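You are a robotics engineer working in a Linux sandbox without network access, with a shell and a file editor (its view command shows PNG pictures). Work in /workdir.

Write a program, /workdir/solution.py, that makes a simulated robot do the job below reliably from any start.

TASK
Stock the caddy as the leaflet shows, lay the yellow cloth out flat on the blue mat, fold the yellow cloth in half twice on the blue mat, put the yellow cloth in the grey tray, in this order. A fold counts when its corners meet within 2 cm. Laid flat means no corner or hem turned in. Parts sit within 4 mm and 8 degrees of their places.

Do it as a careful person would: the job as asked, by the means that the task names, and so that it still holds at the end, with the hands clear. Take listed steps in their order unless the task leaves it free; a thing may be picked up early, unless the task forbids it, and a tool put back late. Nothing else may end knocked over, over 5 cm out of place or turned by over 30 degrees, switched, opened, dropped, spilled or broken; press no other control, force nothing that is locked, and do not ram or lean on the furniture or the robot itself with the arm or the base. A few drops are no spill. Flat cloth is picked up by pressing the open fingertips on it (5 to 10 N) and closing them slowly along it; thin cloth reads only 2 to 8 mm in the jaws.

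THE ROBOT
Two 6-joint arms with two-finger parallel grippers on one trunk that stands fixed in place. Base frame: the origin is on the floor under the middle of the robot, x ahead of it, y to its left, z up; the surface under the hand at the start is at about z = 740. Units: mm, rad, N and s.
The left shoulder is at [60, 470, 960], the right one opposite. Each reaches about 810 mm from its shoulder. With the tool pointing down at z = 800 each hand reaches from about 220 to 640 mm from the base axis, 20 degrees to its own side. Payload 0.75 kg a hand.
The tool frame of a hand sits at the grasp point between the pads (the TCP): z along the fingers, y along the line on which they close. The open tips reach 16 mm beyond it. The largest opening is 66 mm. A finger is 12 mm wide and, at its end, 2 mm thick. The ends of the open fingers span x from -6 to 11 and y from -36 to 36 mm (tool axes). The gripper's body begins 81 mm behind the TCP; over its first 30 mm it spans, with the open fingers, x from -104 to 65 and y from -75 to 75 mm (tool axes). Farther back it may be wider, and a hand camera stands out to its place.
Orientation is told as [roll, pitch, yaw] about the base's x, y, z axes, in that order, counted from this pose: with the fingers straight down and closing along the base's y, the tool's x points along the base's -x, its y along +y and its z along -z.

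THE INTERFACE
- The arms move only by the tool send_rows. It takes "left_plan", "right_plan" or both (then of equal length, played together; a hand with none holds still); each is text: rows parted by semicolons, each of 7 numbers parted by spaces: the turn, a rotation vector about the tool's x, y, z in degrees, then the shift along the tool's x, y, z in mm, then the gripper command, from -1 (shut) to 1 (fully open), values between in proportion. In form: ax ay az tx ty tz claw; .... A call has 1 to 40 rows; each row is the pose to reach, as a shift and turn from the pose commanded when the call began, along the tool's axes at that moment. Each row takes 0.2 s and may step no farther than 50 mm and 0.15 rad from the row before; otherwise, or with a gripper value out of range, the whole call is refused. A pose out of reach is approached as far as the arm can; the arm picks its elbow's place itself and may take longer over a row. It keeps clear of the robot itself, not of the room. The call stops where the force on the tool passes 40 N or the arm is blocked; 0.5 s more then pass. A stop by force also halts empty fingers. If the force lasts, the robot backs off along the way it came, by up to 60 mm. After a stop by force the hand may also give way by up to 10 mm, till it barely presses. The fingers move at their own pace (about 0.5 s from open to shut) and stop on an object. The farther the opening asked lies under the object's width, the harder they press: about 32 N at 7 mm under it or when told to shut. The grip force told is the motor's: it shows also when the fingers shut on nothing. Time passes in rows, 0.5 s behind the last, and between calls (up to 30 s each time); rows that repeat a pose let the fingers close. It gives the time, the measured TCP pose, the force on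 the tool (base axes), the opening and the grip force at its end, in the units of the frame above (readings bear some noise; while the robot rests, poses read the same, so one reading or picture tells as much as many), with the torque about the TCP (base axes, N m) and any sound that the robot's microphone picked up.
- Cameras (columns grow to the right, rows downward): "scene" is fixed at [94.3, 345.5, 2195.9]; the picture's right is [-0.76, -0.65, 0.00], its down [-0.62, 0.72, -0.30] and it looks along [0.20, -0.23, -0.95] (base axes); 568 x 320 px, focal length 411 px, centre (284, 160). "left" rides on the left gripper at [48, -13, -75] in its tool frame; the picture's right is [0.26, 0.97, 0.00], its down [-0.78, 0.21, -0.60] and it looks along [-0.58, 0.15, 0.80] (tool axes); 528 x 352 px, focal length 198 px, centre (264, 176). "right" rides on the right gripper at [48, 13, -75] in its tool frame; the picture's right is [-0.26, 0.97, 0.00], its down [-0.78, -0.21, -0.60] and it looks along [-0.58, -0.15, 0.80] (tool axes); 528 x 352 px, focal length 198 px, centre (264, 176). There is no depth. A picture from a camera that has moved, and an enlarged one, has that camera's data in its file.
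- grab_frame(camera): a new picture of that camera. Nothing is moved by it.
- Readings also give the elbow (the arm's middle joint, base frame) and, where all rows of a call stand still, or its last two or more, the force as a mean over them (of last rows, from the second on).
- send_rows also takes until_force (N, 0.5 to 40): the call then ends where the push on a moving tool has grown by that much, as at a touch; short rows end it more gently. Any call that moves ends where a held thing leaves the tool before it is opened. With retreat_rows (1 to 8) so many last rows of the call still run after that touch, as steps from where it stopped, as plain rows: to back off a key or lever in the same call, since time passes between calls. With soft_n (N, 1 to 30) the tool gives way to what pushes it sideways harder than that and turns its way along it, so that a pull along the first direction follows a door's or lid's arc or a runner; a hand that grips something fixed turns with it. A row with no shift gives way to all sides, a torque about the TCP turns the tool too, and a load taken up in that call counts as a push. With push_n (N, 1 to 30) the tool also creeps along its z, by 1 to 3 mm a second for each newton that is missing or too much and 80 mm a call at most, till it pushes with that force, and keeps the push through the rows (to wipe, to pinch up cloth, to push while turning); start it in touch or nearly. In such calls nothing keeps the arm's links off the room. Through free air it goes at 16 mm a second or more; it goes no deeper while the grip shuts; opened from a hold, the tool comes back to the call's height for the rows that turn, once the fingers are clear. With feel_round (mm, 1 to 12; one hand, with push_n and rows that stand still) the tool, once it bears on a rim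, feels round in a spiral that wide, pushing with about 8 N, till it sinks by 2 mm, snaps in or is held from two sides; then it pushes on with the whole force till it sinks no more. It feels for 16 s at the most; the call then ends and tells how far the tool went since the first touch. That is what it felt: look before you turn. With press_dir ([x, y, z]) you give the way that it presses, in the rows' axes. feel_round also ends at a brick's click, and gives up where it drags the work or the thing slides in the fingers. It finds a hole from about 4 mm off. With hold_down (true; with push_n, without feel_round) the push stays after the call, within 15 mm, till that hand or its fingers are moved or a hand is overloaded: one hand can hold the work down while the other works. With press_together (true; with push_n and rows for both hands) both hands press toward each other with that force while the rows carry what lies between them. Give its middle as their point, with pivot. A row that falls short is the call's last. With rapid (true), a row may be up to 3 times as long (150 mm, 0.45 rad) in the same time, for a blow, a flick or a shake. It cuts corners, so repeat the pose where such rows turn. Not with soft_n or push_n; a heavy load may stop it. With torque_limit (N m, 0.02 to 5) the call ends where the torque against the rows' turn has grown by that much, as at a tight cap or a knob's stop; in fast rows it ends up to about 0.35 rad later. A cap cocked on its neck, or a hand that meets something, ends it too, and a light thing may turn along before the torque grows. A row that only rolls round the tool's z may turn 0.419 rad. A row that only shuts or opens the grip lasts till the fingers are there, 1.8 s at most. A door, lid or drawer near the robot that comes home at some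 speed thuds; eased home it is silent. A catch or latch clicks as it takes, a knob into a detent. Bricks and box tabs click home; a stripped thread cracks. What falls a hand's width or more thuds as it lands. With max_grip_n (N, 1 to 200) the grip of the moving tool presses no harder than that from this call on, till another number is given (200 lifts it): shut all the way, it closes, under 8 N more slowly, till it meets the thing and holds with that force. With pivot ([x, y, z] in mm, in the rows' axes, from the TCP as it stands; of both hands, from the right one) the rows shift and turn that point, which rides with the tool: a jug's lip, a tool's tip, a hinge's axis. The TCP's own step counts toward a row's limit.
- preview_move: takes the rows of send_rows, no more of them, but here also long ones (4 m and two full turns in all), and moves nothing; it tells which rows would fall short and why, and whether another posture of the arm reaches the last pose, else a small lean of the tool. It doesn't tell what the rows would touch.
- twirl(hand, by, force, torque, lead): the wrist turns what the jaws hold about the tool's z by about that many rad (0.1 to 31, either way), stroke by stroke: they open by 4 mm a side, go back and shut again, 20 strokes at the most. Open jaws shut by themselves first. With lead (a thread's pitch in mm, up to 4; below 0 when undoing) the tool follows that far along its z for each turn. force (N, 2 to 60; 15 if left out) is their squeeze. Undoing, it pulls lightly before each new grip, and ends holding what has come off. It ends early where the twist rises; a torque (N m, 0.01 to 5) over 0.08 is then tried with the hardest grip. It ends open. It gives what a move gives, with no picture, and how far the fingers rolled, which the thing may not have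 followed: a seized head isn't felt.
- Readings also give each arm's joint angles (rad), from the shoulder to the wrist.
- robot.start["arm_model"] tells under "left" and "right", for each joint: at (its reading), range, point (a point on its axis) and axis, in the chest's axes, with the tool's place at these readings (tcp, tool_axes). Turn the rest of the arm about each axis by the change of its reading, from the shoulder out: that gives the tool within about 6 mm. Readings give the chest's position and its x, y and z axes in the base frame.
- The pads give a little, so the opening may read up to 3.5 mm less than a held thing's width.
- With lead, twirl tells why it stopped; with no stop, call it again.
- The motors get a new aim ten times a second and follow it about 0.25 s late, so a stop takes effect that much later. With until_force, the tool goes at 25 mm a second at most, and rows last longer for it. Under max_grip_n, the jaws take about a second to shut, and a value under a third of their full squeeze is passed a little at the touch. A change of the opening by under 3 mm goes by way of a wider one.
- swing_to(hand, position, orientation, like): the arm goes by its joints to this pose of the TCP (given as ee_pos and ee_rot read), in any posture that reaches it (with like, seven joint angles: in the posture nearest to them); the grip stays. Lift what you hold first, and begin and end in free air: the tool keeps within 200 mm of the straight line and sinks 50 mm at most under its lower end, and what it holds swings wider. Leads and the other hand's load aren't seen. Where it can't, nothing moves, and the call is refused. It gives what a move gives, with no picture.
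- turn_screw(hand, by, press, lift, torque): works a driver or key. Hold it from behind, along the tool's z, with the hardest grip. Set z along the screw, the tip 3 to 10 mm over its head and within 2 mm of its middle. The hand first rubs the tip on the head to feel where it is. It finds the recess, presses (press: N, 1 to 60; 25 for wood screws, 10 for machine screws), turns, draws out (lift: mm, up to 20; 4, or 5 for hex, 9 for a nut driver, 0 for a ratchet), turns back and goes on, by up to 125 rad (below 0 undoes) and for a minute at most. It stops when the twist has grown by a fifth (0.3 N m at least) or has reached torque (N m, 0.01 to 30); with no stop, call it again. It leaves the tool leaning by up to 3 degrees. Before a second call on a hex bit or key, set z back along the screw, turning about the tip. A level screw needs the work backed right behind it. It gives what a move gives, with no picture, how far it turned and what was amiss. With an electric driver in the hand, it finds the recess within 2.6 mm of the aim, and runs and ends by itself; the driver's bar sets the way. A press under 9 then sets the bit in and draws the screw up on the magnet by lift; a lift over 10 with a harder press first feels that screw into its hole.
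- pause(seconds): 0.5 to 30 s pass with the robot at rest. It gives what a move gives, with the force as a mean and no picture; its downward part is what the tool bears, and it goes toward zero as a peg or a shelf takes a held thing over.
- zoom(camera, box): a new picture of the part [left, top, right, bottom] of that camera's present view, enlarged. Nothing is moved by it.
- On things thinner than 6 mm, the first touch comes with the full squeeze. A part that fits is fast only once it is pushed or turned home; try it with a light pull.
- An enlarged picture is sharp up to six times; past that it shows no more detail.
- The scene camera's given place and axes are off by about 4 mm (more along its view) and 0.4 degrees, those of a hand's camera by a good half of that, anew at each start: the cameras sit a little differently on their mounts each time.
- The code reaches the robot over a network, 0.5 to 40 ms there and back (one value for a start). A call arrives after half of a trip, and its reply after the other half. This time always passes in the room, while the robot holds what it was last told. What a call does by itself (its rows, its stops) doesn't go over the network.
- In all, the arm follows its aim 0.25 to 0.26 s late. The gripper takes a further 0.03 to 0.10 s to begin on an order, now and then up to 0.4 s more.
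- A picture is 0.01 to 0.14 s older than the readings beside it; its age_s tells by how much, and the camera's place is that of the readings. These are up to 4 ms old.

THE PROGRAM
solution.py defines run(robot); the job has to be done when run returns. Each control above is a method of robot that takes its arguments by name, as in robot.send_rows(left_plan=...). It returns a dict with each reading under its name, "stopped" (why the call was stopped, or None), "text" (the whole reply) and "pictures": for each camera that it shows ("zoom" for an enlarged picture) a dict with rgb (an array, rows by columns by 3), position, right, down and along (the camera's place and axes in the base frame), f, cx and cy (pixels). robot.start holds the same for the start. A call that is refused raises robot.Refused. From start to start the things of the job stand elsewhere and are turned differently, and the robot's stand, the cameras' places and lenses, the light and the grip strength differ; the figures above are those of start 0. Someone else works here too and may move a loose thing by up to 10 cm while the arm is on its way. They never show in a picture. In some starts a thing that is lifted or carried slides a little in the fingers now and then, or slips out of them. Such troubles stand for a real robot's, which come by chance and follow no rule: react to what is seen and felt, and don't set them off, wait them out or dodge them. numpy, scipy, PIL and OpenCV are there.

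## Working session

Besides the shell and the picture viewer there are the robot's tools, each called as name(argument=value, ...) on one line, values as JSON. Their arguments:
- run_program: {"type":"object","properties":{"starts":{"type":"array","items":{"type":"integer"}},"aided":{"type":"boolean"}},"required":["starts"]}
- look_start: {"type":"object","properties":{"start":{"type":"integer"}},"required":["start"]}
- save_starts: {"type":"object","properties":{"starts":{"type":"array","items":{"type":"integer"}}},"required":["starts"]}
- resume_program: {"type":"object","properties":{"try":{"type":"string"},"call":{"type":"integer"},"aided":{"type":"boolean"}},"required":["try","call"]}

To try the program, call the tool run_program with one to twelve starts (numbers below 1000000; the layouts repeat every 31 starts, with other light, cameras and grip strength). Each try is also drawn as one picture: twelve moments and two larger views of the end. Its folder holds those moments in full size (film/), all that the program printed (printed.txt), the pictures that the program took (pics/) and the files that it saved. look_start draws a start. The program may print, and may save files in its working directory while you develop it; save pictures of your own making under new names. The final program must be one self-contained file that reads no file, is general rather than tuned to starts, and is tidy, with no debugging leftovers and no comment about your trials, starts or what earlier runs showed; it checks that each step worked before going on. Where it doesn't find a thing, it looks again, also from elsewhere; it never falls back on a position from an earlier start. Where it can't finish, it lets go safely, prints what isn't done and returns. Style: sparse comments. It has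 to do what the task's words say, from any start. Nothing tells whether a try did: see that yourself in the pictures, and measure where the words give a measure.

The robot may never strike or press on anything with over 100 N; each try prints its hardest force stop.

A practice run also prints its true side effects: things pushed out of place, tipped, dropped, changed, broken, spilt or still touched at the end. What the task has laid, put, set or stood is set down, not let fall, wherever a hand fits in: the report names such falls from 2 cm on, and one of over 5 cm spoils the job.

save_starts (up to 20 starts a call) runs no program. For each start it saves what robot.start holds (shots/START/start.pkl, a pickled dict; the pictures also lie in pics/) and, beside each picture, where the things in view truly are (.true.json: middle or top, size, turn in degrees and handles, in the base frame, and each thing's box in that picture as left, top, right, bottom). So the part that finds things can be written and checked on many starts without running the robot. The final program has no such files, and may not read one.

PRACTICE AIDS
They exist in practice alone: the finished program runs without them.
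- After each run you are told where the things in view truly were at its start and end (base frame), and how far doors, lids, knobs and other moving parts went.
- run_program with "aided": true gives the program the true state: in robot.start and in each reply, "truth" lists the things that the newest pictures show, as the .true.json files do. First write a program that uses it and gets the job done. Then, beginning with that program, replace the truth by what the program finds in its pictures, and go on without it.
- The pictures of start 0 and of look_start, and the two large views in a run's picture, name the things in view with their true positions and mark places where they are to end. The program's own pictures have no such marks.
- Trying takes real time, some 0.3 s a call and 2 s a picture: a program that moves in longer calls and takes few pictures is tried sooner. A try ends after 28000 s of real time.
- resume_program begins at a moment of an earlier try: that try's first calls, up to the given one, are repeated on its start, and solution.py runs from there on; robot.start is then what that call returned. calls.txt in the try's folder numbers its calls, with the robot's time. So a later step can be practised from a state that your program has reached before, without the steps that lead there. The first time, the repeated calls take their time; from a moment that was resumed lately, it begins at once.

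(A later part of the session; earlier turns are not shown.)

```bash
cd /workdir && cat src/core.py src/job.py
```

```text
"""Stock the cleaning caddy, then spread, fold and tray the yellow cloth."""
import contextlib
import functools
import itertools
import re

import cv2
import numpy as np
from scipy.spatial import cKDTree
from scipy.spatial.transform import Rotation

HANDS = ('left', 'right')
UP = np.array([0., 0., 1.])
TABLE = 740.
MAT_TOP = TABLE + 2
OPEN = 66.
TIP = 16.


class Failed(Exception):
    pass


# ---------------------------------------------------------------- geometry

def norm(v):
    return np.linalg.norm(v, axis=-1)


def unit(v):
    v = np.asarray(v, float)
    return v / (norm(v)[..., None] + 1e-12)


def at(xy, z):
    return np.array([xy[0], xy[1], z], float)


def heading(v):
    return np.arctan2(v[1], v[0])


def toward(angle):
    return np.array([np.cos(angle), np.sin(angle)])


def perp(v):
    return np.array([-v[1], v[0]])


def wrap(angle, period=2 * np.pi):
    return (angle + period / 2) % period - period / 2


def rot(x, y=None, z=None):
    return cv2.Rodrigues(np.array(x if y is None else [x, y, z], float))[0]


def rotvec(R):
    return Rotation.from_matrix(R).as_rotvec()


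def pose(p=(0, 0, 0), R=np.eye(3)):
    T = np.eye(4)
    T[:3, :3], T[:3, 3] = R, p
    return T


def nudge(x):
    return pose(x[:3], rot(x[3:6]))


def inv(T):
    return pose(-T[:3, :3].T @ T[:3, 3], T[:3, :3].T)


def apply(T, X):
    return np.asarray(X, float) @ T[:3, :3].T + T[:3, 3]


def shifted(T, d):
    return pose(T[:3, 3] + d, T[:3, :3])


def drawn_back(T, distance):
    return shifted(T, -distance * T[:3, 2])


def blend(A, B, t):
    turn = rotvec(A[:3, :3].T @ B[:3, :3])
    return pose(A[:3, 3] + t * (B[:3, 3] - A[:3, 3]), A[:3, :3] @ rot(t * turn))


def resampled(poses, count):
    places = np.arange(1, count) * (len(poses) - 1) / count
    return [blend(poses[int(t)], poses[int(t) + 1], t % 1) for t in places] + poses[-1:]


def leaning(p, yaw, lean):
    """Tool at p, its jaws closing level and across yaw, its fingers leaning toward yaw."""
    return pose(p, rot(0, 0, yaw) @ rot(0, -lean, 0) @ DOWN)


def tips(T):
    return T[:3, 3] + TIP * T[:3, 2]


def camera_pose(picture):
    axes = np.array([picture['right'], picture['down'], picture['along']]).T
    return pose(picture['position'], Rotation.from_matrix(axes).as_matrix())


# ---------------------------------------------------------------- arms

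UPPER = np.array([59.55, 0., 300.])
FORE = 300.
WRIST = 199.8
FLANGE = np.array([[0., 0., 1.], [0., 1., 0.], [-1., 0., 0.]])
DOWN = np.diag([-1., 1., -1.])
REACH = 590.
STIFFNESS = np.array([43., 265., 227., 78., 37., 10.])
FRICTION = np.array([.002, .011, .008, .001, .003, .001])


def block(low, high, counts):
    """Points through a solid between two rectangles, each given as (z, x0, x1, y0, y1)."""
    u, v, w = (g.ravel() for g in np.meshgrid(*[np.linspace(0, 1, n) for n in counts]))
    z, x0, x1, y0, y1 = np.outer(low, 1 - w) + np.outer(high, w)
    return np.c_[x0 + u * (x1 - x0), y0 + v * (y1 - y0), z]


@functools.lru_cache(None)
def hand_shape(side, gap):
    """Convex pieces of a hand in its tool frame; the first two are the fingers' ends."""
    g, cam = gap / 2, -13 if side == 'left' else 13
    end = block((TIP, -6, 6, g, g + 2), (-45, -29, 29, g + 5, g + 27), (4, 2, 7))
    root = block((-45, -29, 29, g + 5, g + 27), (-72, -24, 24, g + 5, g + 28), (4, 2, 3))
    return [end, end * [1, -1, 1], root, root * [1, -1, 1],
            block((-72, -22, 22, -75, 75), (-97, -22, 22, -75, 75), (4, 11, 2)),
            block((-73, 22, 66, cam - 11, cam + 11), (-96, 22, 66, cam - 11, cam + 11), (4, 3, 2)),
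            block((-103, -105, -28, -24, 24), (-148, -105, -28, -24, 24), (6, 4, 3)),
            block((-97, -30, 30, -28, 28), (-225, -30, 30, -32, 32), (3, 3, 6))]


class Arm:
    """Kinematics of one arm, as its motors read it and as it truly stands."""

    def __init__(self, side, model, chest):
        self.side = side
        self.shoulder = np.array(model['point'][1]) + np.round(chest)
        self.limits = np.delete(np.array(model['range']), 2, 0)
        self.error = np.zeros(21)
        self.mount = None
        self.read = self.aim = self.goal = None
        self.gap = self.opening = OPEN
        self.way = np.zeros(6)
        self.trim = np.zeros(6)
        self.adrift = False

    def elbow(self, q):
        return self.shoulder + rot(0, 0, q[0]) @ rot(0, q[1], 0) @ UPPER

    def forward(self, q):
        R = rot(0, 0, q[0]) @ rot(0, q[1], 0)
        p = self.shoulder + R @ UPPER
        R = R @ rot(0, q[2] - np.pi / 2, 0) @ rot(q[3], 0, 0)
        p = p + R[:, 0] * FORE
        R = R @ rot(0, q[4], 0) @ rot(q[5], 0, 0)
        return pose(p + R[:, 0] * WRIST, R @ FLANGE)

    def joints(self, T):
        w = T[:3, 3] - WRIST * T[:3, 2] - self.shoulder
        upper = norm(UPPER)
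        d = np.clip(norm(w), 50, upper + FORE - 1)
        slope = np.arctan2(norm(w[:2]), w[2])
        a = slope - np.arccos((upper ** 2 + d * d - FORE ** 2) / (2 * upper * d))
        b = slope + np.arccos((FORE ** 2 + d * d - upper ** 2) / (2 * FORE * d))
        a -= np.arctan2(UPPER[0], UPPER[2])
        M = (rot(0, 0, heading(w)) @ rot(0, b - np.pi / 2, 0)).T @ T[:3, :3] @ FLANGE.T
        return np.array([heading(w), a, b - a, np.arctan2(M[1, 0], -M[2, 0]),
                         np.arccos(np.clip(M[0, 0], -1, 1)), np.arctan2(M[0, 1], M[0, 2])])

    def reaches(self, T):
        q, spare = self.joints(T), [.15, .08, .15, .15, .15, .15]
        return (norm(T[:3, 3] - WRIST * T[:3, 2] - self.shoulder) < REACH + 3 and q[4] > .15 and abs(q[3]) < 1.9
                and (q > self.limits[:, 0] + spare).all() and (q < self.limits[:, 1] - spare).all())

    def true_pose(self, q, error=None):
        e = self.error if error is None else error
        base = pose(self.shoulder) @ nudge(e[6:12]) @ pose(-self.shoulder)
        bend = e[12:15] * np.sin([q[1] + .2, q[1] + q[2], q[1] + q[2] + q[4]])
        return base @ self.forward(q + e[:6] + [0, bend[0], bend[1], 0, bend[2], 0])

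    def camera_on_tool(self, error=None):
        e = self.error if error is None else error
        return self.mount @ nudge(e[15:21])

    def joints_for(self, T):
        guess = T
        for _ in range(4):
            q = self.joints(guess)
            guess = self.forward(q) @ inv(self.true_pose(q)) @ T
        return self.joints(guess)

    @property
    def q(self):
        return self.joints(self.read)

    @property
    def tool(self):
        return self.true_pose(self.q)

    def shape(self, T, gap, links=4):
        """Convex pieces of the hand and of so many links behind it, in the base frame."""
        q = self.joints(T)
        pieces = [apply(T, piece) for piece in hand_shape(self.side, round(gap))]
        chain = [T[:3, 3] - WRIST * T[:3, 2], self.elbow(q),
                 self.shoulder + rot(0, 0, q[0]) @ rot(0, q[1], 0) @ (UPPER * UP),
                 self.shoulder, at(self.shoulder, TABLE + 60)]
        for a, b, r in zip(chain, chain[1:], (32, 45, 35, 75)[:links]):
            along, across = unit(b - a), at(perp(toward(q[0])), 0)
            frame = pose(a, np.c_[np.cross(across, along), across, along])
            pieces.append(apply(frame, block((-20, -r, r, -r - 14, r + 14),
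                                             (norm(b - a) + 20, -r, r, -r - 14, r + 14), (2, 3, 7))))
        return pieces

    def guarded(self, T, gap):
        """Points on hand and forearm as the robot's own guard against collisions reckons them: by the readings."""
        return cKDTree(np.vstack(self.shape(self.forward(self.joints_for(T)), gap, 1)))

    def lead(self, q, way):
        """How far the motors must aim past q to beat gravity and friction."""
        out = np.sin(q[1] + .2)
        sag = np.array([0, -.007 - .016 * out, -.008 * np.sin(q[1] + q[2]), 0, 0, 0])
        return sag + way * FRICTION * [1, .5 + out, 1, 1, 1, 1] + self.trim

    def bend_for(self, q, force):
        """How far the motors must aim past q for the fingertips to press down with this force."""
        rise = np.array([tips(self.forward(q + d))[2] for d in np.eye(6) * 1e-3]) - tips(self.forward(q))[2]
        return -force * rise / STIFFNESS

    def aim_for(self, q, before, force=0.):
        self.way = np.clip(self.way + (q - before) / .003, -1, 1)
        return self.forward(q + self.lead(q, self.way) + (self.bend_for(q, force) if force else 0))

    @property
    def grips(self):
        return self.gap > self.opening + .5

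    def bearing(self, p):
        return heading(np.asarray(p)[:2] - self.shoulder[:2])

    def pointing(self, p, yaw=None, lean=0., length=WRIST):
        """Tool at p, fingers down, leaning outward by at least `lean` and as far as reach needs."""
        b = self.bearing(p)
        R = rot(0, 0, b if yaw is None else yaw) @ DOWN
        axis = at(-perp(toward(b)), 0)
        while lean < 1.2 and norm(p - length * (rot(lean * axis) @ R)[:, 2] - self.shoulder) > REACH:
            lean += .01
        return pose(p, rot(lean * axis) @ R)

    def tips_at(self, p, yaw=None, lean=0.):
        """As pointing, for the point between the fingertips."""
        T = self.pointing(p, yaw, lean, WRIST + TIP)
        return shifted(T, -TIP * T[:3, 2])

    def route(self, A, B):
        """A straight way from A to B on which the wrist stays within its range."""
        qa, qb = self.joints(A), self.joints(B)
        n = int(max(norm(B[:3, 3] - A[:3, 3]) / 40, abs(qb - qa).max() / .22)) + 1
        return [self.within_reach(pose(blend(A, B, t)[:3, 3], self.forward(qa + t * (qb - qa))[:3, :3]))
                for t in np.arange(1, n) / n] + [B]

    def within_reach(self, T):
        w = T[:3, 3] - WRIST * T[:3, 2] - self.shoulder
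        return shifted(T, -unit(w * [1, 1, 0]) * max(0, norm(w) - REACH))


class Body:
    """The robot's controls in terms of true tool poses."""

    def __init__(self, robot):
        self.robot = robot
        start = robot.start
        self.arms = {h: Arm(h, start['arm_model'][h], start['chest position']) for h in HANDS}
        self.left, self.right = self.arms['left'], self.arms['right']
        self.take(start)
        for arm in self.arms.values():
            arm.aim = arm.goal = arm.read
            arm.mount = inv(arm.read) @ camera_pose(start['pictures'][arm.side])

    def take(self, reply):
        self.reply = reply
        for h, arm in self.arms.items():
            R = Rotation.from_euler('xyz', reply[h + '_ee_rot']).as_matrix() @ DOWN
            arm.read = pose(reply[h + '_ee_pos'], R)
            arm.gap = reply[h + '_finger_gap']
            arm.force = np.array(reply.get(h + '_mean force', reply[h + '_contact_force']))

    def swing(self, arm, T):
        """Go by the joints, which also tells anew what pose is commanded."""
        q = arm.joints_for(T)
        arm.way = np.sign(q - arm.q)
        arm.trim[:] = 0
        aim = arm.forward(q + arm.lead(q, arm.way))
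        sign = -1 if arm.side == 'left' else 1
        self.take(self.robot.swing_to(
            hand=arm.side, position=aim[:3, 3].tolist(),
            orientation=Rotation.from_matrix(aim[:3, :3] @ DOWN).as_euler('xyz').tolist(),
            like=np.insert(q * [sign, 1, 1, sign, 1, sign], 2, 0).tolist()))
        arm.aim, arm.goal, arm.adrift = aim, T, False

    def play(self, rows, rapid=False):
        """rows: for each arm a list of (aimed pose, opening). True if all of them ran."""
        gripping = [arm for arm in rows if arm.grips and rows[arm][-1][1] <= arm.opening]
        while all(rows.values()):
            rows, plans = self.within_limits(rows, 3 if rapid else 1), {'rapid': True} if rapid else {}
            for arm, steps in rows.items():
                lines = []
                for T, opening in steps[:40]:
                    D = inv(arm.aim) @ T
                    numbers = [*np.degrees(rotvec(D[:3, :3])), *D[:3, 3], 2 * opening / OPEN - 1]
                    lines.append(' '.join('%.3f' % v for v in numbers))
                plans[arm.side + '_plan'] = '; '.join(lines)
            self.take(self.robot.send_rows(**plans))
            stopped = self.reply['stopped']
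            slip = re.search(r'row (\d+).*left the tool', stopped or '')
            short = re.search(r'out of reach.*?row (\d+)', self.reply['text'])
            done = int((slip or short or [0, 40])[1])
            for arm, steps in rows.items():
                arm.aim, arm.opening = steps[:done][-1]
                if stopped or arm.side + ' hand out of reach' in self.reply['text']:
                    arm.aim, arm.adrift = arm.read, True
            if short or stopped and not (slip and all(arm.grips for arm in gripping)):
                note('CUT', stopped or self.reply['text'][short.start() - 12:][:190])
                for arm in rows:
                    arm.goal = arm.tool
                return False
            rows = {arm: steps[done:] for arm, steps in rows.items()}
        return True

    def follow(self, paths, speed=150., opening=None, rest=0):
        """Lead the arms together through their lists of poses."""
        count = max(len(path) for path in paths.values())
        paths = {arm: resampled([arm.goal, *path], count) for arm, path in paths.items()}
        rows = {arm: [] for arm in paths}
        last = {arm: (arm.goal, arm.q) for arm in paths}
        for k in range(count):
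            moves = [inv(last[arm][0]) @ path[k] for arm, path in paths.items()]
            n = max(max(norm(D[:3, 3]) / (.2 * speed), norm(rotvec(D[:3, :3])) / .12) for D in moves)
            n = max(1, int(np.ceil(n)))
            for arm, path in paths.items():
                begin, before = last[arm]
                for i in range(1, n + 1):
                    q = arm.joints_for(blend(begin, path[k], i / n))
                    rows[arm].append(arm.aim_for(q, before))
                    before = q
                last[arm] = path[k], before
        for arm, aims in rows.items():
            arm.goal = paths[arm][-1]
            rows[arm] = [(T, arm.opening if opening is None else opening) for T in aims + aims[-1:] * rest]
        return self.play(rows)

    @staticmethod
    def within_limits(rows, scale):
        fine = {arm: [(arm.aim, arm.opening)] for arm in rows}
        for row in zip(*rows.values()):
            steps = [inv(fine[arm][-1][0]) @ T for arm, (T, _) in zip(rows, row)]
            n = 1 + int(max(max(norm(D[:3, 3]) / 49, norm(rotvec(D[:3, :3])) / .145) for D in steps) / scale)
            for arm, (T, opening) in zip(rows, row):
                begin = fine[arm][-1][0]
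                fine[arm] += [(blend(begin, T, i / n), opening) for i in range(1, n + 1)]
        return {arm: steps[1:] for arm, steps in fine.items()}

    def move(self, arm, *poses, **options):
        return self.follow({arm: poses}, **options)

    def correct(self, *arms, share=1.):
        """From now on, make up for what these arms, free in the air, miss their goals by."""
        for arm in arms:
            arm.trim = np.clip(arm.trim + share * (arm.joints_for(arm.goal) - arm.q), -.04, .04)

    def jaws(self, arms, opening, steps=1, sink=0.):
        """Open or shut in even steps; rows that also move the hand keep an even pace."""
        shares = np.arange(1, steps + 1) / steps
        return self.play({arm: [(shifted(arm.aim, -sink * t * UP), arm.opening + t * (opening - arm.opening))
                                for t in [*shares, 1]] for arm in arms})

    def press(self, stages):
        """stages: for each arm a list of (pose, downward force, opening), a row each."""
        rows = {arm: [] for arm in stages}
        for arm, steps in stages.items():
            before = arm.joints_for(arm.goal)
            for arm.goal, force, opening in steps:
                q = arm.joints_for(arm.goal)
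                rows[arm].append((arm.aim_for(q, before, force), opening))
                before = q
        return self.play(rows)


# ---------------------------------------------------------------- looking round

HIGH = TABLE + 290


class Worker:
    def __init__(self, body, world):
        self.body, self.world = body, world

    def room(self, arm, T, gap, ignore=()):
        """The least distance of hand, forearm and load, at this pose, from the other things."""
        X = arm.shape(T, gap, 1)
        X += [apply(T @ p.local(), p.hull(16)) for p in self.world.parts if p.holder is arm and p not in ignore]
        return self.world.clearance(np.vstack(X), ignore)

    def way_to(self, arm, T):
        """Up, across above whatever stands between, and down to T."""
        A = arm.goal
        for z in np.arange(max(min(A[2, 3], T[2, 3]), TABLE + 50), HIGH + 200, 25):
            up, over = (arm.within_reach(shifted(P, max(0, z - P[2, 3]) * UP)) for P in (A, T))
            way = [up] + arm.route(up, over)
            if z > HIGH or all(self.room(arm, P, OPEN) > 16 for P in way[1:-1]):
                return way + [T]
        return arm.route(A, T)

    def travel_all(self, poses, **options):
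        """Go together; if that is cut short, back away from the other hand and go one by one."""
        def go(arms):
            return self.body.follow({arm: self.way_to(arm, poses[arm]) for arm in arms}, **{'speed': 230., **options})

        for arm in poses:
            arm.trim *= .5
        if not go(poses):
            note('UNJAM')
            for arm in poses:
                self.body.move(arm, shifted(arm.goal, at(25 * unit(arm.shoulder - arm.goal[:3, 3]), 30)), speed=80)
                go([arm])
        for arm in poses:
            if arm.adrift and arm.goal[2, 3] > TABLE + 150:
                with contextlib.suppress(self.body.robot.Refused):
                    self.body.swing(arm, arm.goal)

    def travel(self, arm, T, **options):
        self.travel_all({arm: T}, rest=1, **options)

    def park(self, arm):
        self.travel(arm, arm.pointing(at(arm.shoulder[:2] * [1, 1.35] + [270, 0], HIGH)))

    def find_mat(self):
        mat = self.world.mat
        if not (self.locate(mat, [self.world.look('scene')])
                or any(self.locate(mat, self.sweep(self.body.left, [station])[:1])
                       for station in ((-.9, 500, 0), (-.7, 420, .8), (-1.1, 420, -.8)))):
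            raise Failed('the blue mat was not found')

    def calibrate(self, arm):
        """Look at the mat in several postures to learn how arm and camera truly stand."""
        world, views, fitted = self.world, [], 0
        out = toward(arm.bearing(world.mat.xy))
        distance = norm(world.mat.xy - arm.shoulder[:2])
        for back, aside, z, spin, lean in ((90, 110, 300, -1.3, -.1), (170, 0, 400, 0, -.2),
                                           (90, -110, 300, 1.3, -.1), (260, 0, 220, 0, .25)):
            p = at(arm.shoulder[:2] + out * min(distance - back, 500) + perp(out) * aside, TABLE + z)
            self.travel(arm, arm.pointing(p, arm.bearing(p) + spin, lean), opening=OPEN)
            views.append(world.look(arm.side))
            fitted += bool(world.fit(views[-1], world.mat))
        if fitted < 2:
            raise Failed('the %s hand camera does not find the mat' % arm.side)
        return views

    def sweep(self, arm, stations):
        views = []
        for bearing, distance, spin in stations:
            bearing, spin = np.sign(arm.shoulder[1]) * np.array([bearing, spin])
            p = at(arm.shoulder[:2] + toward(bearing) * distance, HIGH + 20)
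            self.travel(arm, arm.pointing(p, bearing + spin))
            views += [self.world.look(arm.side)]
        return views + [self.overview()]

    def overview(self):
        return self.world.zoom('scene', block((TABLE, 230, 800, -120, 640), (TABLE + 120, 230, 800, -120, 640), (2, 2, 2)))

    def locate(self, thing, views, near=None):
        world = self.world
        before = thing.base, world.x.copy(), world.P.copy()
        if world.search(thing, views, near):
            if isinstance(thing, Leaflet) or any([world.fit(view, thing, .45) for view in views]):
                return True
        thing.base, world.x[:], world.P = before
        return False

    def seek(self, thing):
        """Look for a thing from more and more places."""
        views = []
        for stations in ([(-.9, 470, 0), (-.1, 400, 0)], [(-.5, 560, .9), (-1.1, 300, -.6), (.2, 500, -1)]):
            views += self.sweep(self.body.right if thing is self.world.tray else self.body.left, stations)
            if self.locate(thing, views):
                return views
        raise Failed('the %s was not found' % thing.name)

    def refresh(self, views, *others):
        """Follow whatever has been moved since it was last seen."""
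        world = self.world
        for thing in world.things[3:]:
            if thing.base is not None and not (thing.holder or thing.stocked or thing in others) \
                    and world.gone(thing, views):
                note('GONE', thing.name)
                self.locate(thing, views, thing.xy)
        for part in world.parts:
            if part.stocked:
                world.put(part, pose(world.caddy.seat(part)))

    def survey(self):
        body, world = self.body, self.world
        for arm in body.arms.values():
            body.swing(arm, arm.tool)
        self.park(body.right)
        self.find_mat()
        views = self.calibrate(body.left)
        views = self.sweep(body.left, [(-.5, 520, .3), (0, 480, -.4), (0, 250, -.3)]) + views + [world.look('scene')]
        world.fit(views[-1], world.mat)
        for thing in world.things[1:]:
            if not self.locate(thing, views) and thing is not world.tray:
                self.seek(thing)
        return views  # DEV
```

```bash
cd /workdir && cat src/stock.py
```

```text
# ---------------------------------------------------------------- stocking the caddy

class Slipped(Exception):
    pass


class Stocker(Worker):
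    SPINS = np.radians(np.arange(-165, 166, 15))

    def __init__(self, body, world):
        super().__init__(body, world)
        self.arm, self.caddy = body.left, world.caddy

    def best(self, options, gap, ignore):
        """Of these (tool pose, pose to come from, cost), the one within reach that leaves the hand most room."""
        arm, chosen, merit = self.arm, None, -np.inf
        for T, before, cost in sorted(options, key=lambda o: o[2]):
            if 15 - cost > merit and arm.reaches(T) and arm.reaches(before):
                cost += 12 * max(0, .7 - arm.joints(T)[4])
                room = min(self.room(arm, blend(T, before, t), gap, ignore) for t in (0, .5, 1))
                room = min(room, 15, np.vstack(arm.shape(T, gap, 0))[:, 2].min() - TABLE)
                if room > 1 and room - cost > merit:
                    chosen, merit = T, room - cost
        note('best', ignore[0].name, merit)
        return chosen

    def grasp_for(self, part, gap, back, *ignore):
        p = apply(part.pose, part.grip_at * UP)
        for spins, leans in ((self.SPINS, np.arange(-.9, 1.25, .1)), (np.arange(-.8, .8, .04), np.arange(.6, 1.4, .03))):
            poses = [(leaning(p, self.arm.bearing(p) + spin, lean), 2 * abs(spin) + 9 * abs(lean))
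                     for spin in spins for lean in leans if lean * np.cos(spin) > -.35]
            T = self.best([(T, drawn_back(T, back), cost) for T, cost in poses], gap, [part, *ignore])
            if T is not None:
                return T

    def clear_way_to(self, part, gap, back):
        nearer = [p for p in self.world.parts if not p.stocked and norm(p.xy - part.xy) < 230
                  and norm(p.xy - self.arm.shoulder[:2]) < norm(part.xy - self.arm.shoulder[:2])]
        if not nearer:
            raise Failed('the hand cannot get at the %s' % part.name)
        other = min(nearer, key=lambda p: (self.grasp_for(part, gap, back, p) is None, norm(p.xy - part.xy)))
        if self.pick(other):
            self.stand_aside(other, part.xy)

    def pick(self, part):
        """Take the standing part. False if it was not where it had been seen, or not caught."""
        arm, body, world = self.arm, self.body, self.world
        gap, back = min(OPEN, 2 * part.radius + 22), part.height - part.grip_at + TIP + 18
        T = self.grasp_for(part, gap, back)
        if T is None:
            self.clear_way_to(part, gap, back)
            return False
        self.travel(arm, drawn_back(T, back), opening=OPEN)
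        self.refresh([world.look(arm.side), self.overview()])
        if norm(part.xy - T[:2, 3]) > 12:
            return False
        world.loosen(part.slot, [3, 3, 0, 0, 0, 0])
        if not world.fit(world.zoom(arm.side, apply(part.pose, part.hull(10))), part, .4):
            self.seek(part)
            return False
        T = pose(apply(part.pose, part.grip_at * UP), T[:3, :3])
        body.move(arm, drawn_back(T, back - 14), opening=gap, speed=70)
        for z in (12, 0):
            body.correct(arm)
            body.move(arm, drawn_back(T, z), speed=90)
            note('down', arm.tool[:3, 3] - arm.goal[:3, 3], arm.force)
            if arm.tool[2, 3] - T[2, 3] > z + 9:
                body.move(arm, drawn_back(T, back))
                return False
        body.jaws([arm], 2 * part.radius + 5)
        body.jaws([arm], 0)
        note('closed', arm.gap)
        if abs(arm.gap - 2 * part.radius + 1.5) > 6:
            body.jaws([arm], gap)
            body.move(arm, drawn_back(T, back))
            return False
        world.put(part, inv(arm.tool) @ part.pose, [1.5, 1.5, 1, .03, .03, 1e-4], arm)
        body.move(arm, shifted(T, 25 * UP), speed=70, rest=1)
        return self.check_hold(part, 14) or self.set_down(part, part.xy)

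    def check_hold(self, part, play=30):
        """See how the part lies in the fingers. False if it has slid farther than `play`."""
        world, held = self.world, part.local()
        if not self.arm.grips:
            raise Slipped
        world.loosen(part.slot, [1, 1, 1.5, .02, .02, 0])
        if not world.fit(world.zoom(self.arm.side, apply(part.pose, part.hull(14)[:24])), part, .83):
            guesses = [pose(R=rot(0, swing, 0)) @ drawn_back(held, slide)
                       for swing in (0, -.25, .25) for slide in (0, 7, 14, 21, 28, 36)]
            note('GLOBAL', world.fit_best(world.look(self.arm.side), part, guesses, [3, 3, 3, .05, .05, 1e-4]))
        note('hold', (inv(held) @ part.local())[:3, 3], np.degrees(rotvec((inv(held) @ part.local())[:3, :3])), self.arm.gap)
        return inv(part.local())[2, 3] < part.grip_at + play and self.arm.gap > 2 * part.radius - 7.5

    def standing_at(self, part, foot, like):
        """The tool pose nearest to `like` that holds the part upright with its foot there."""
        axis = (like @ part.local())[:3, 2]
        R = rot(unit(np.cross(axis, UP)) * np.arccos(np.clip(axis[2], -1, 1))) @ like[:3, :3]
        return pose(foot - R @ part.local()[:3, 3], R)

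    def release_for(self, part, foot):
        arm = self.arm
        turn = arm.bearing(foot) - heading(arm.tool[:, 1]) + np.pi / 2
        poses = [(self.standing_at(part, foot, pose(R=rot(0, 0, turn + spin)) @ arm.tool), 2 * abs(spin))
                 for spin in self.SPINS]
        return self.best([(T, shifted(T, 55 * UP), cost) for T, cost in poses], min(OPEN, 2 * part.radius + 10), [part])

    def let_go(self, part):
        arm, body = self.arm, self.body
        self.world.put(part, pose(part.pose[:3, 3]))
        body.jaws([arm], min(OPEN, 2 * part.radius + 10))
        body.move(arm, shifted(arm.goal, (part.pose[2, 3] + part.height + 18 - tips(arm.goal)[2]) * UP), speed=90)
        body.jaws([arm], OPEN)

    def set_down(self, part, xy):
        arm, foot = self.arm, at(xy, self.world.ground(xy))
        self.body.move(arm, self.standing_at(part, foot + 9 * UP, arm.goal), speed=50)
        self.body.correct(arm)
        self.body.move(arm, self.standing_at(part, foot - 2 * UP, arm.goal), speed=30)
        self.let_go(part)

    def stand_aside(self, part, away_from=(0, 0)):
        """Set the part down on a free spot within easy reach, to take it anew."""
        arm, world = self.arm, self.world
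        spots = [np.array([x, y]) for x in range(290, 600, 30) for y in range(0, 580, 30)
                 if norm(np.subtract((x, y), away_from)) > 240]
        for xy in sorted(spots, key=lambda s: norm(s - part.xy)):
            foot = at(xy, world.ground(xy))
            if 300 < norm(xy - arm.shoulder[:2]) < 540 and world.clearance(foot + part.hull()) > 45 \
                    and len({world.ground(xy + d[:2] * (part.radius + 6)) for d in ring(8)}) == 1:
                T = self.release_for(part, foot)
                if T is not None:
                    self.travel(arm, shifted(T, 25 * UP), speed=170)
                    self.check_hold(part)
                    return self.set_down(part, xy)
        raise Failed('there is no room to set the %s down' % part.name)

    def sight_caddy(self, part):
        """Measure the caddy from the hand. False if it had to be looked for."""
        world, caddy = self.world, self.caddy
        view = world.look(self.arm.side)
        world.loosen(caddy.slot, [2, 2, .3, .002, .002, .015])
        found = world.fit(view, caddy, .5) is not False
        if not found and not self.locate(caddy, [view, self.overview()], caddy.xy):
            self.seek(caddy)
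        self.refresh([view], part)
        return found

    def insert(self, part):
        """Put the held part into its hole. True if it was let go there."""
        arm, body, caddy = self.arm, self.body, self.caddy
        depth = caddy.height - caddy.FLOOR
        T = self.release_for(part, caddy.seat(part))
        if T is None or T[2, 2] > -.85:
            return self.stand_aside(part)

        def lower(height, aside=(0, 0), **options):
            body.move(arm, *(self.standing_at(part, caddy.seat(part) + at(d, height), T)
                             for d in np.reshape(aside, (-1, 2))), **options)
            if not arm.grips:
                raise Slipped
            note('lower', height, part.pose[:3, 3] - caddy.seat(part), np.degrees(part.pose[:2, 2]), arm.force, arm.way)
            return part.pose[:3, 3] - caddy.seat(part)

        self.travel(arm, shifted(T, (depth + 60) * UP), speed=170)
        if not self.check_hold(part):
            return self.stand_aside(part)
        if not self.sight_caddy(part):
            return False
        lower(depth + 18, speed=90, rest=1)
        body.correct(arm)
        if not (self.check_hold(part) and self.sight_caddy(part)):
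            return False
        for height, share in ((11, .8), (7, .6), (3.5, .5)):
            if lower(depth + height, speed=30)[2] > depth + height + 7:
                return False
            body.correct(arm, share=share)
        miss = lower(depth - 7, speed=25)
        for reach in (1.2, 2.5):
            if miss[2] > depth - 3.5:
                miss = lower(depth - 7, np.vstack([ring(8)[:, :2] * reach, (0, 0)]), speed=30)
        if miss[2] > depth - 3.5:
            lower(depth + 25, speed=60)
            return False
        miss = lower(-2, speed=45)
        if miss[2] > 2:
            miss = lower(-4, np.vstack([ring(6)[:, :2] * 1.2, (0, 0)]), speed=30)
        self.let_go(part)
        return True

    def sits(self, part):
        """Whether the hand camera shows the part down in its hole."""
        world, caddy = self.world, self.caddy
        self.sight_caddy(part)
        if norm(part.xy - caddy.seat(part)[:2]) > 15:
            return False
        world.put(part, pose(caddy.seat(part)), [.5, .5, 6, .02, .02, 1e-4])
        view = world.zoom(self.arm.side, apply(part.pose, part.hull(12)))
        fitted = world.fit(view, part, .35)
        note('sits', part.pose[:3, 3] - caddy.seat(part))
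        return fitted and norm(part.pose[:3, 3] - caddy.seat(part)) < 4

    def empty_hands(self):
        for part in self.world.parts:
            if part.holder:
                self.stand_aside(part)

    def stock(self, part):
        for _ in range(10):
            try:
                if (part.holder or self.pick(part)) and self.insert(part) and self.sits(part):
                    part.stocked = True
                    return
            except Slipped:
                note('SLIPPED', self.body.reply['text'][:300])
                self.world.put(part, None)
                self.body.jaws([self.arm], OPEN)
                self.seek(part)
        raise Failed('the %s did not go into the caddy' % part.name)
```

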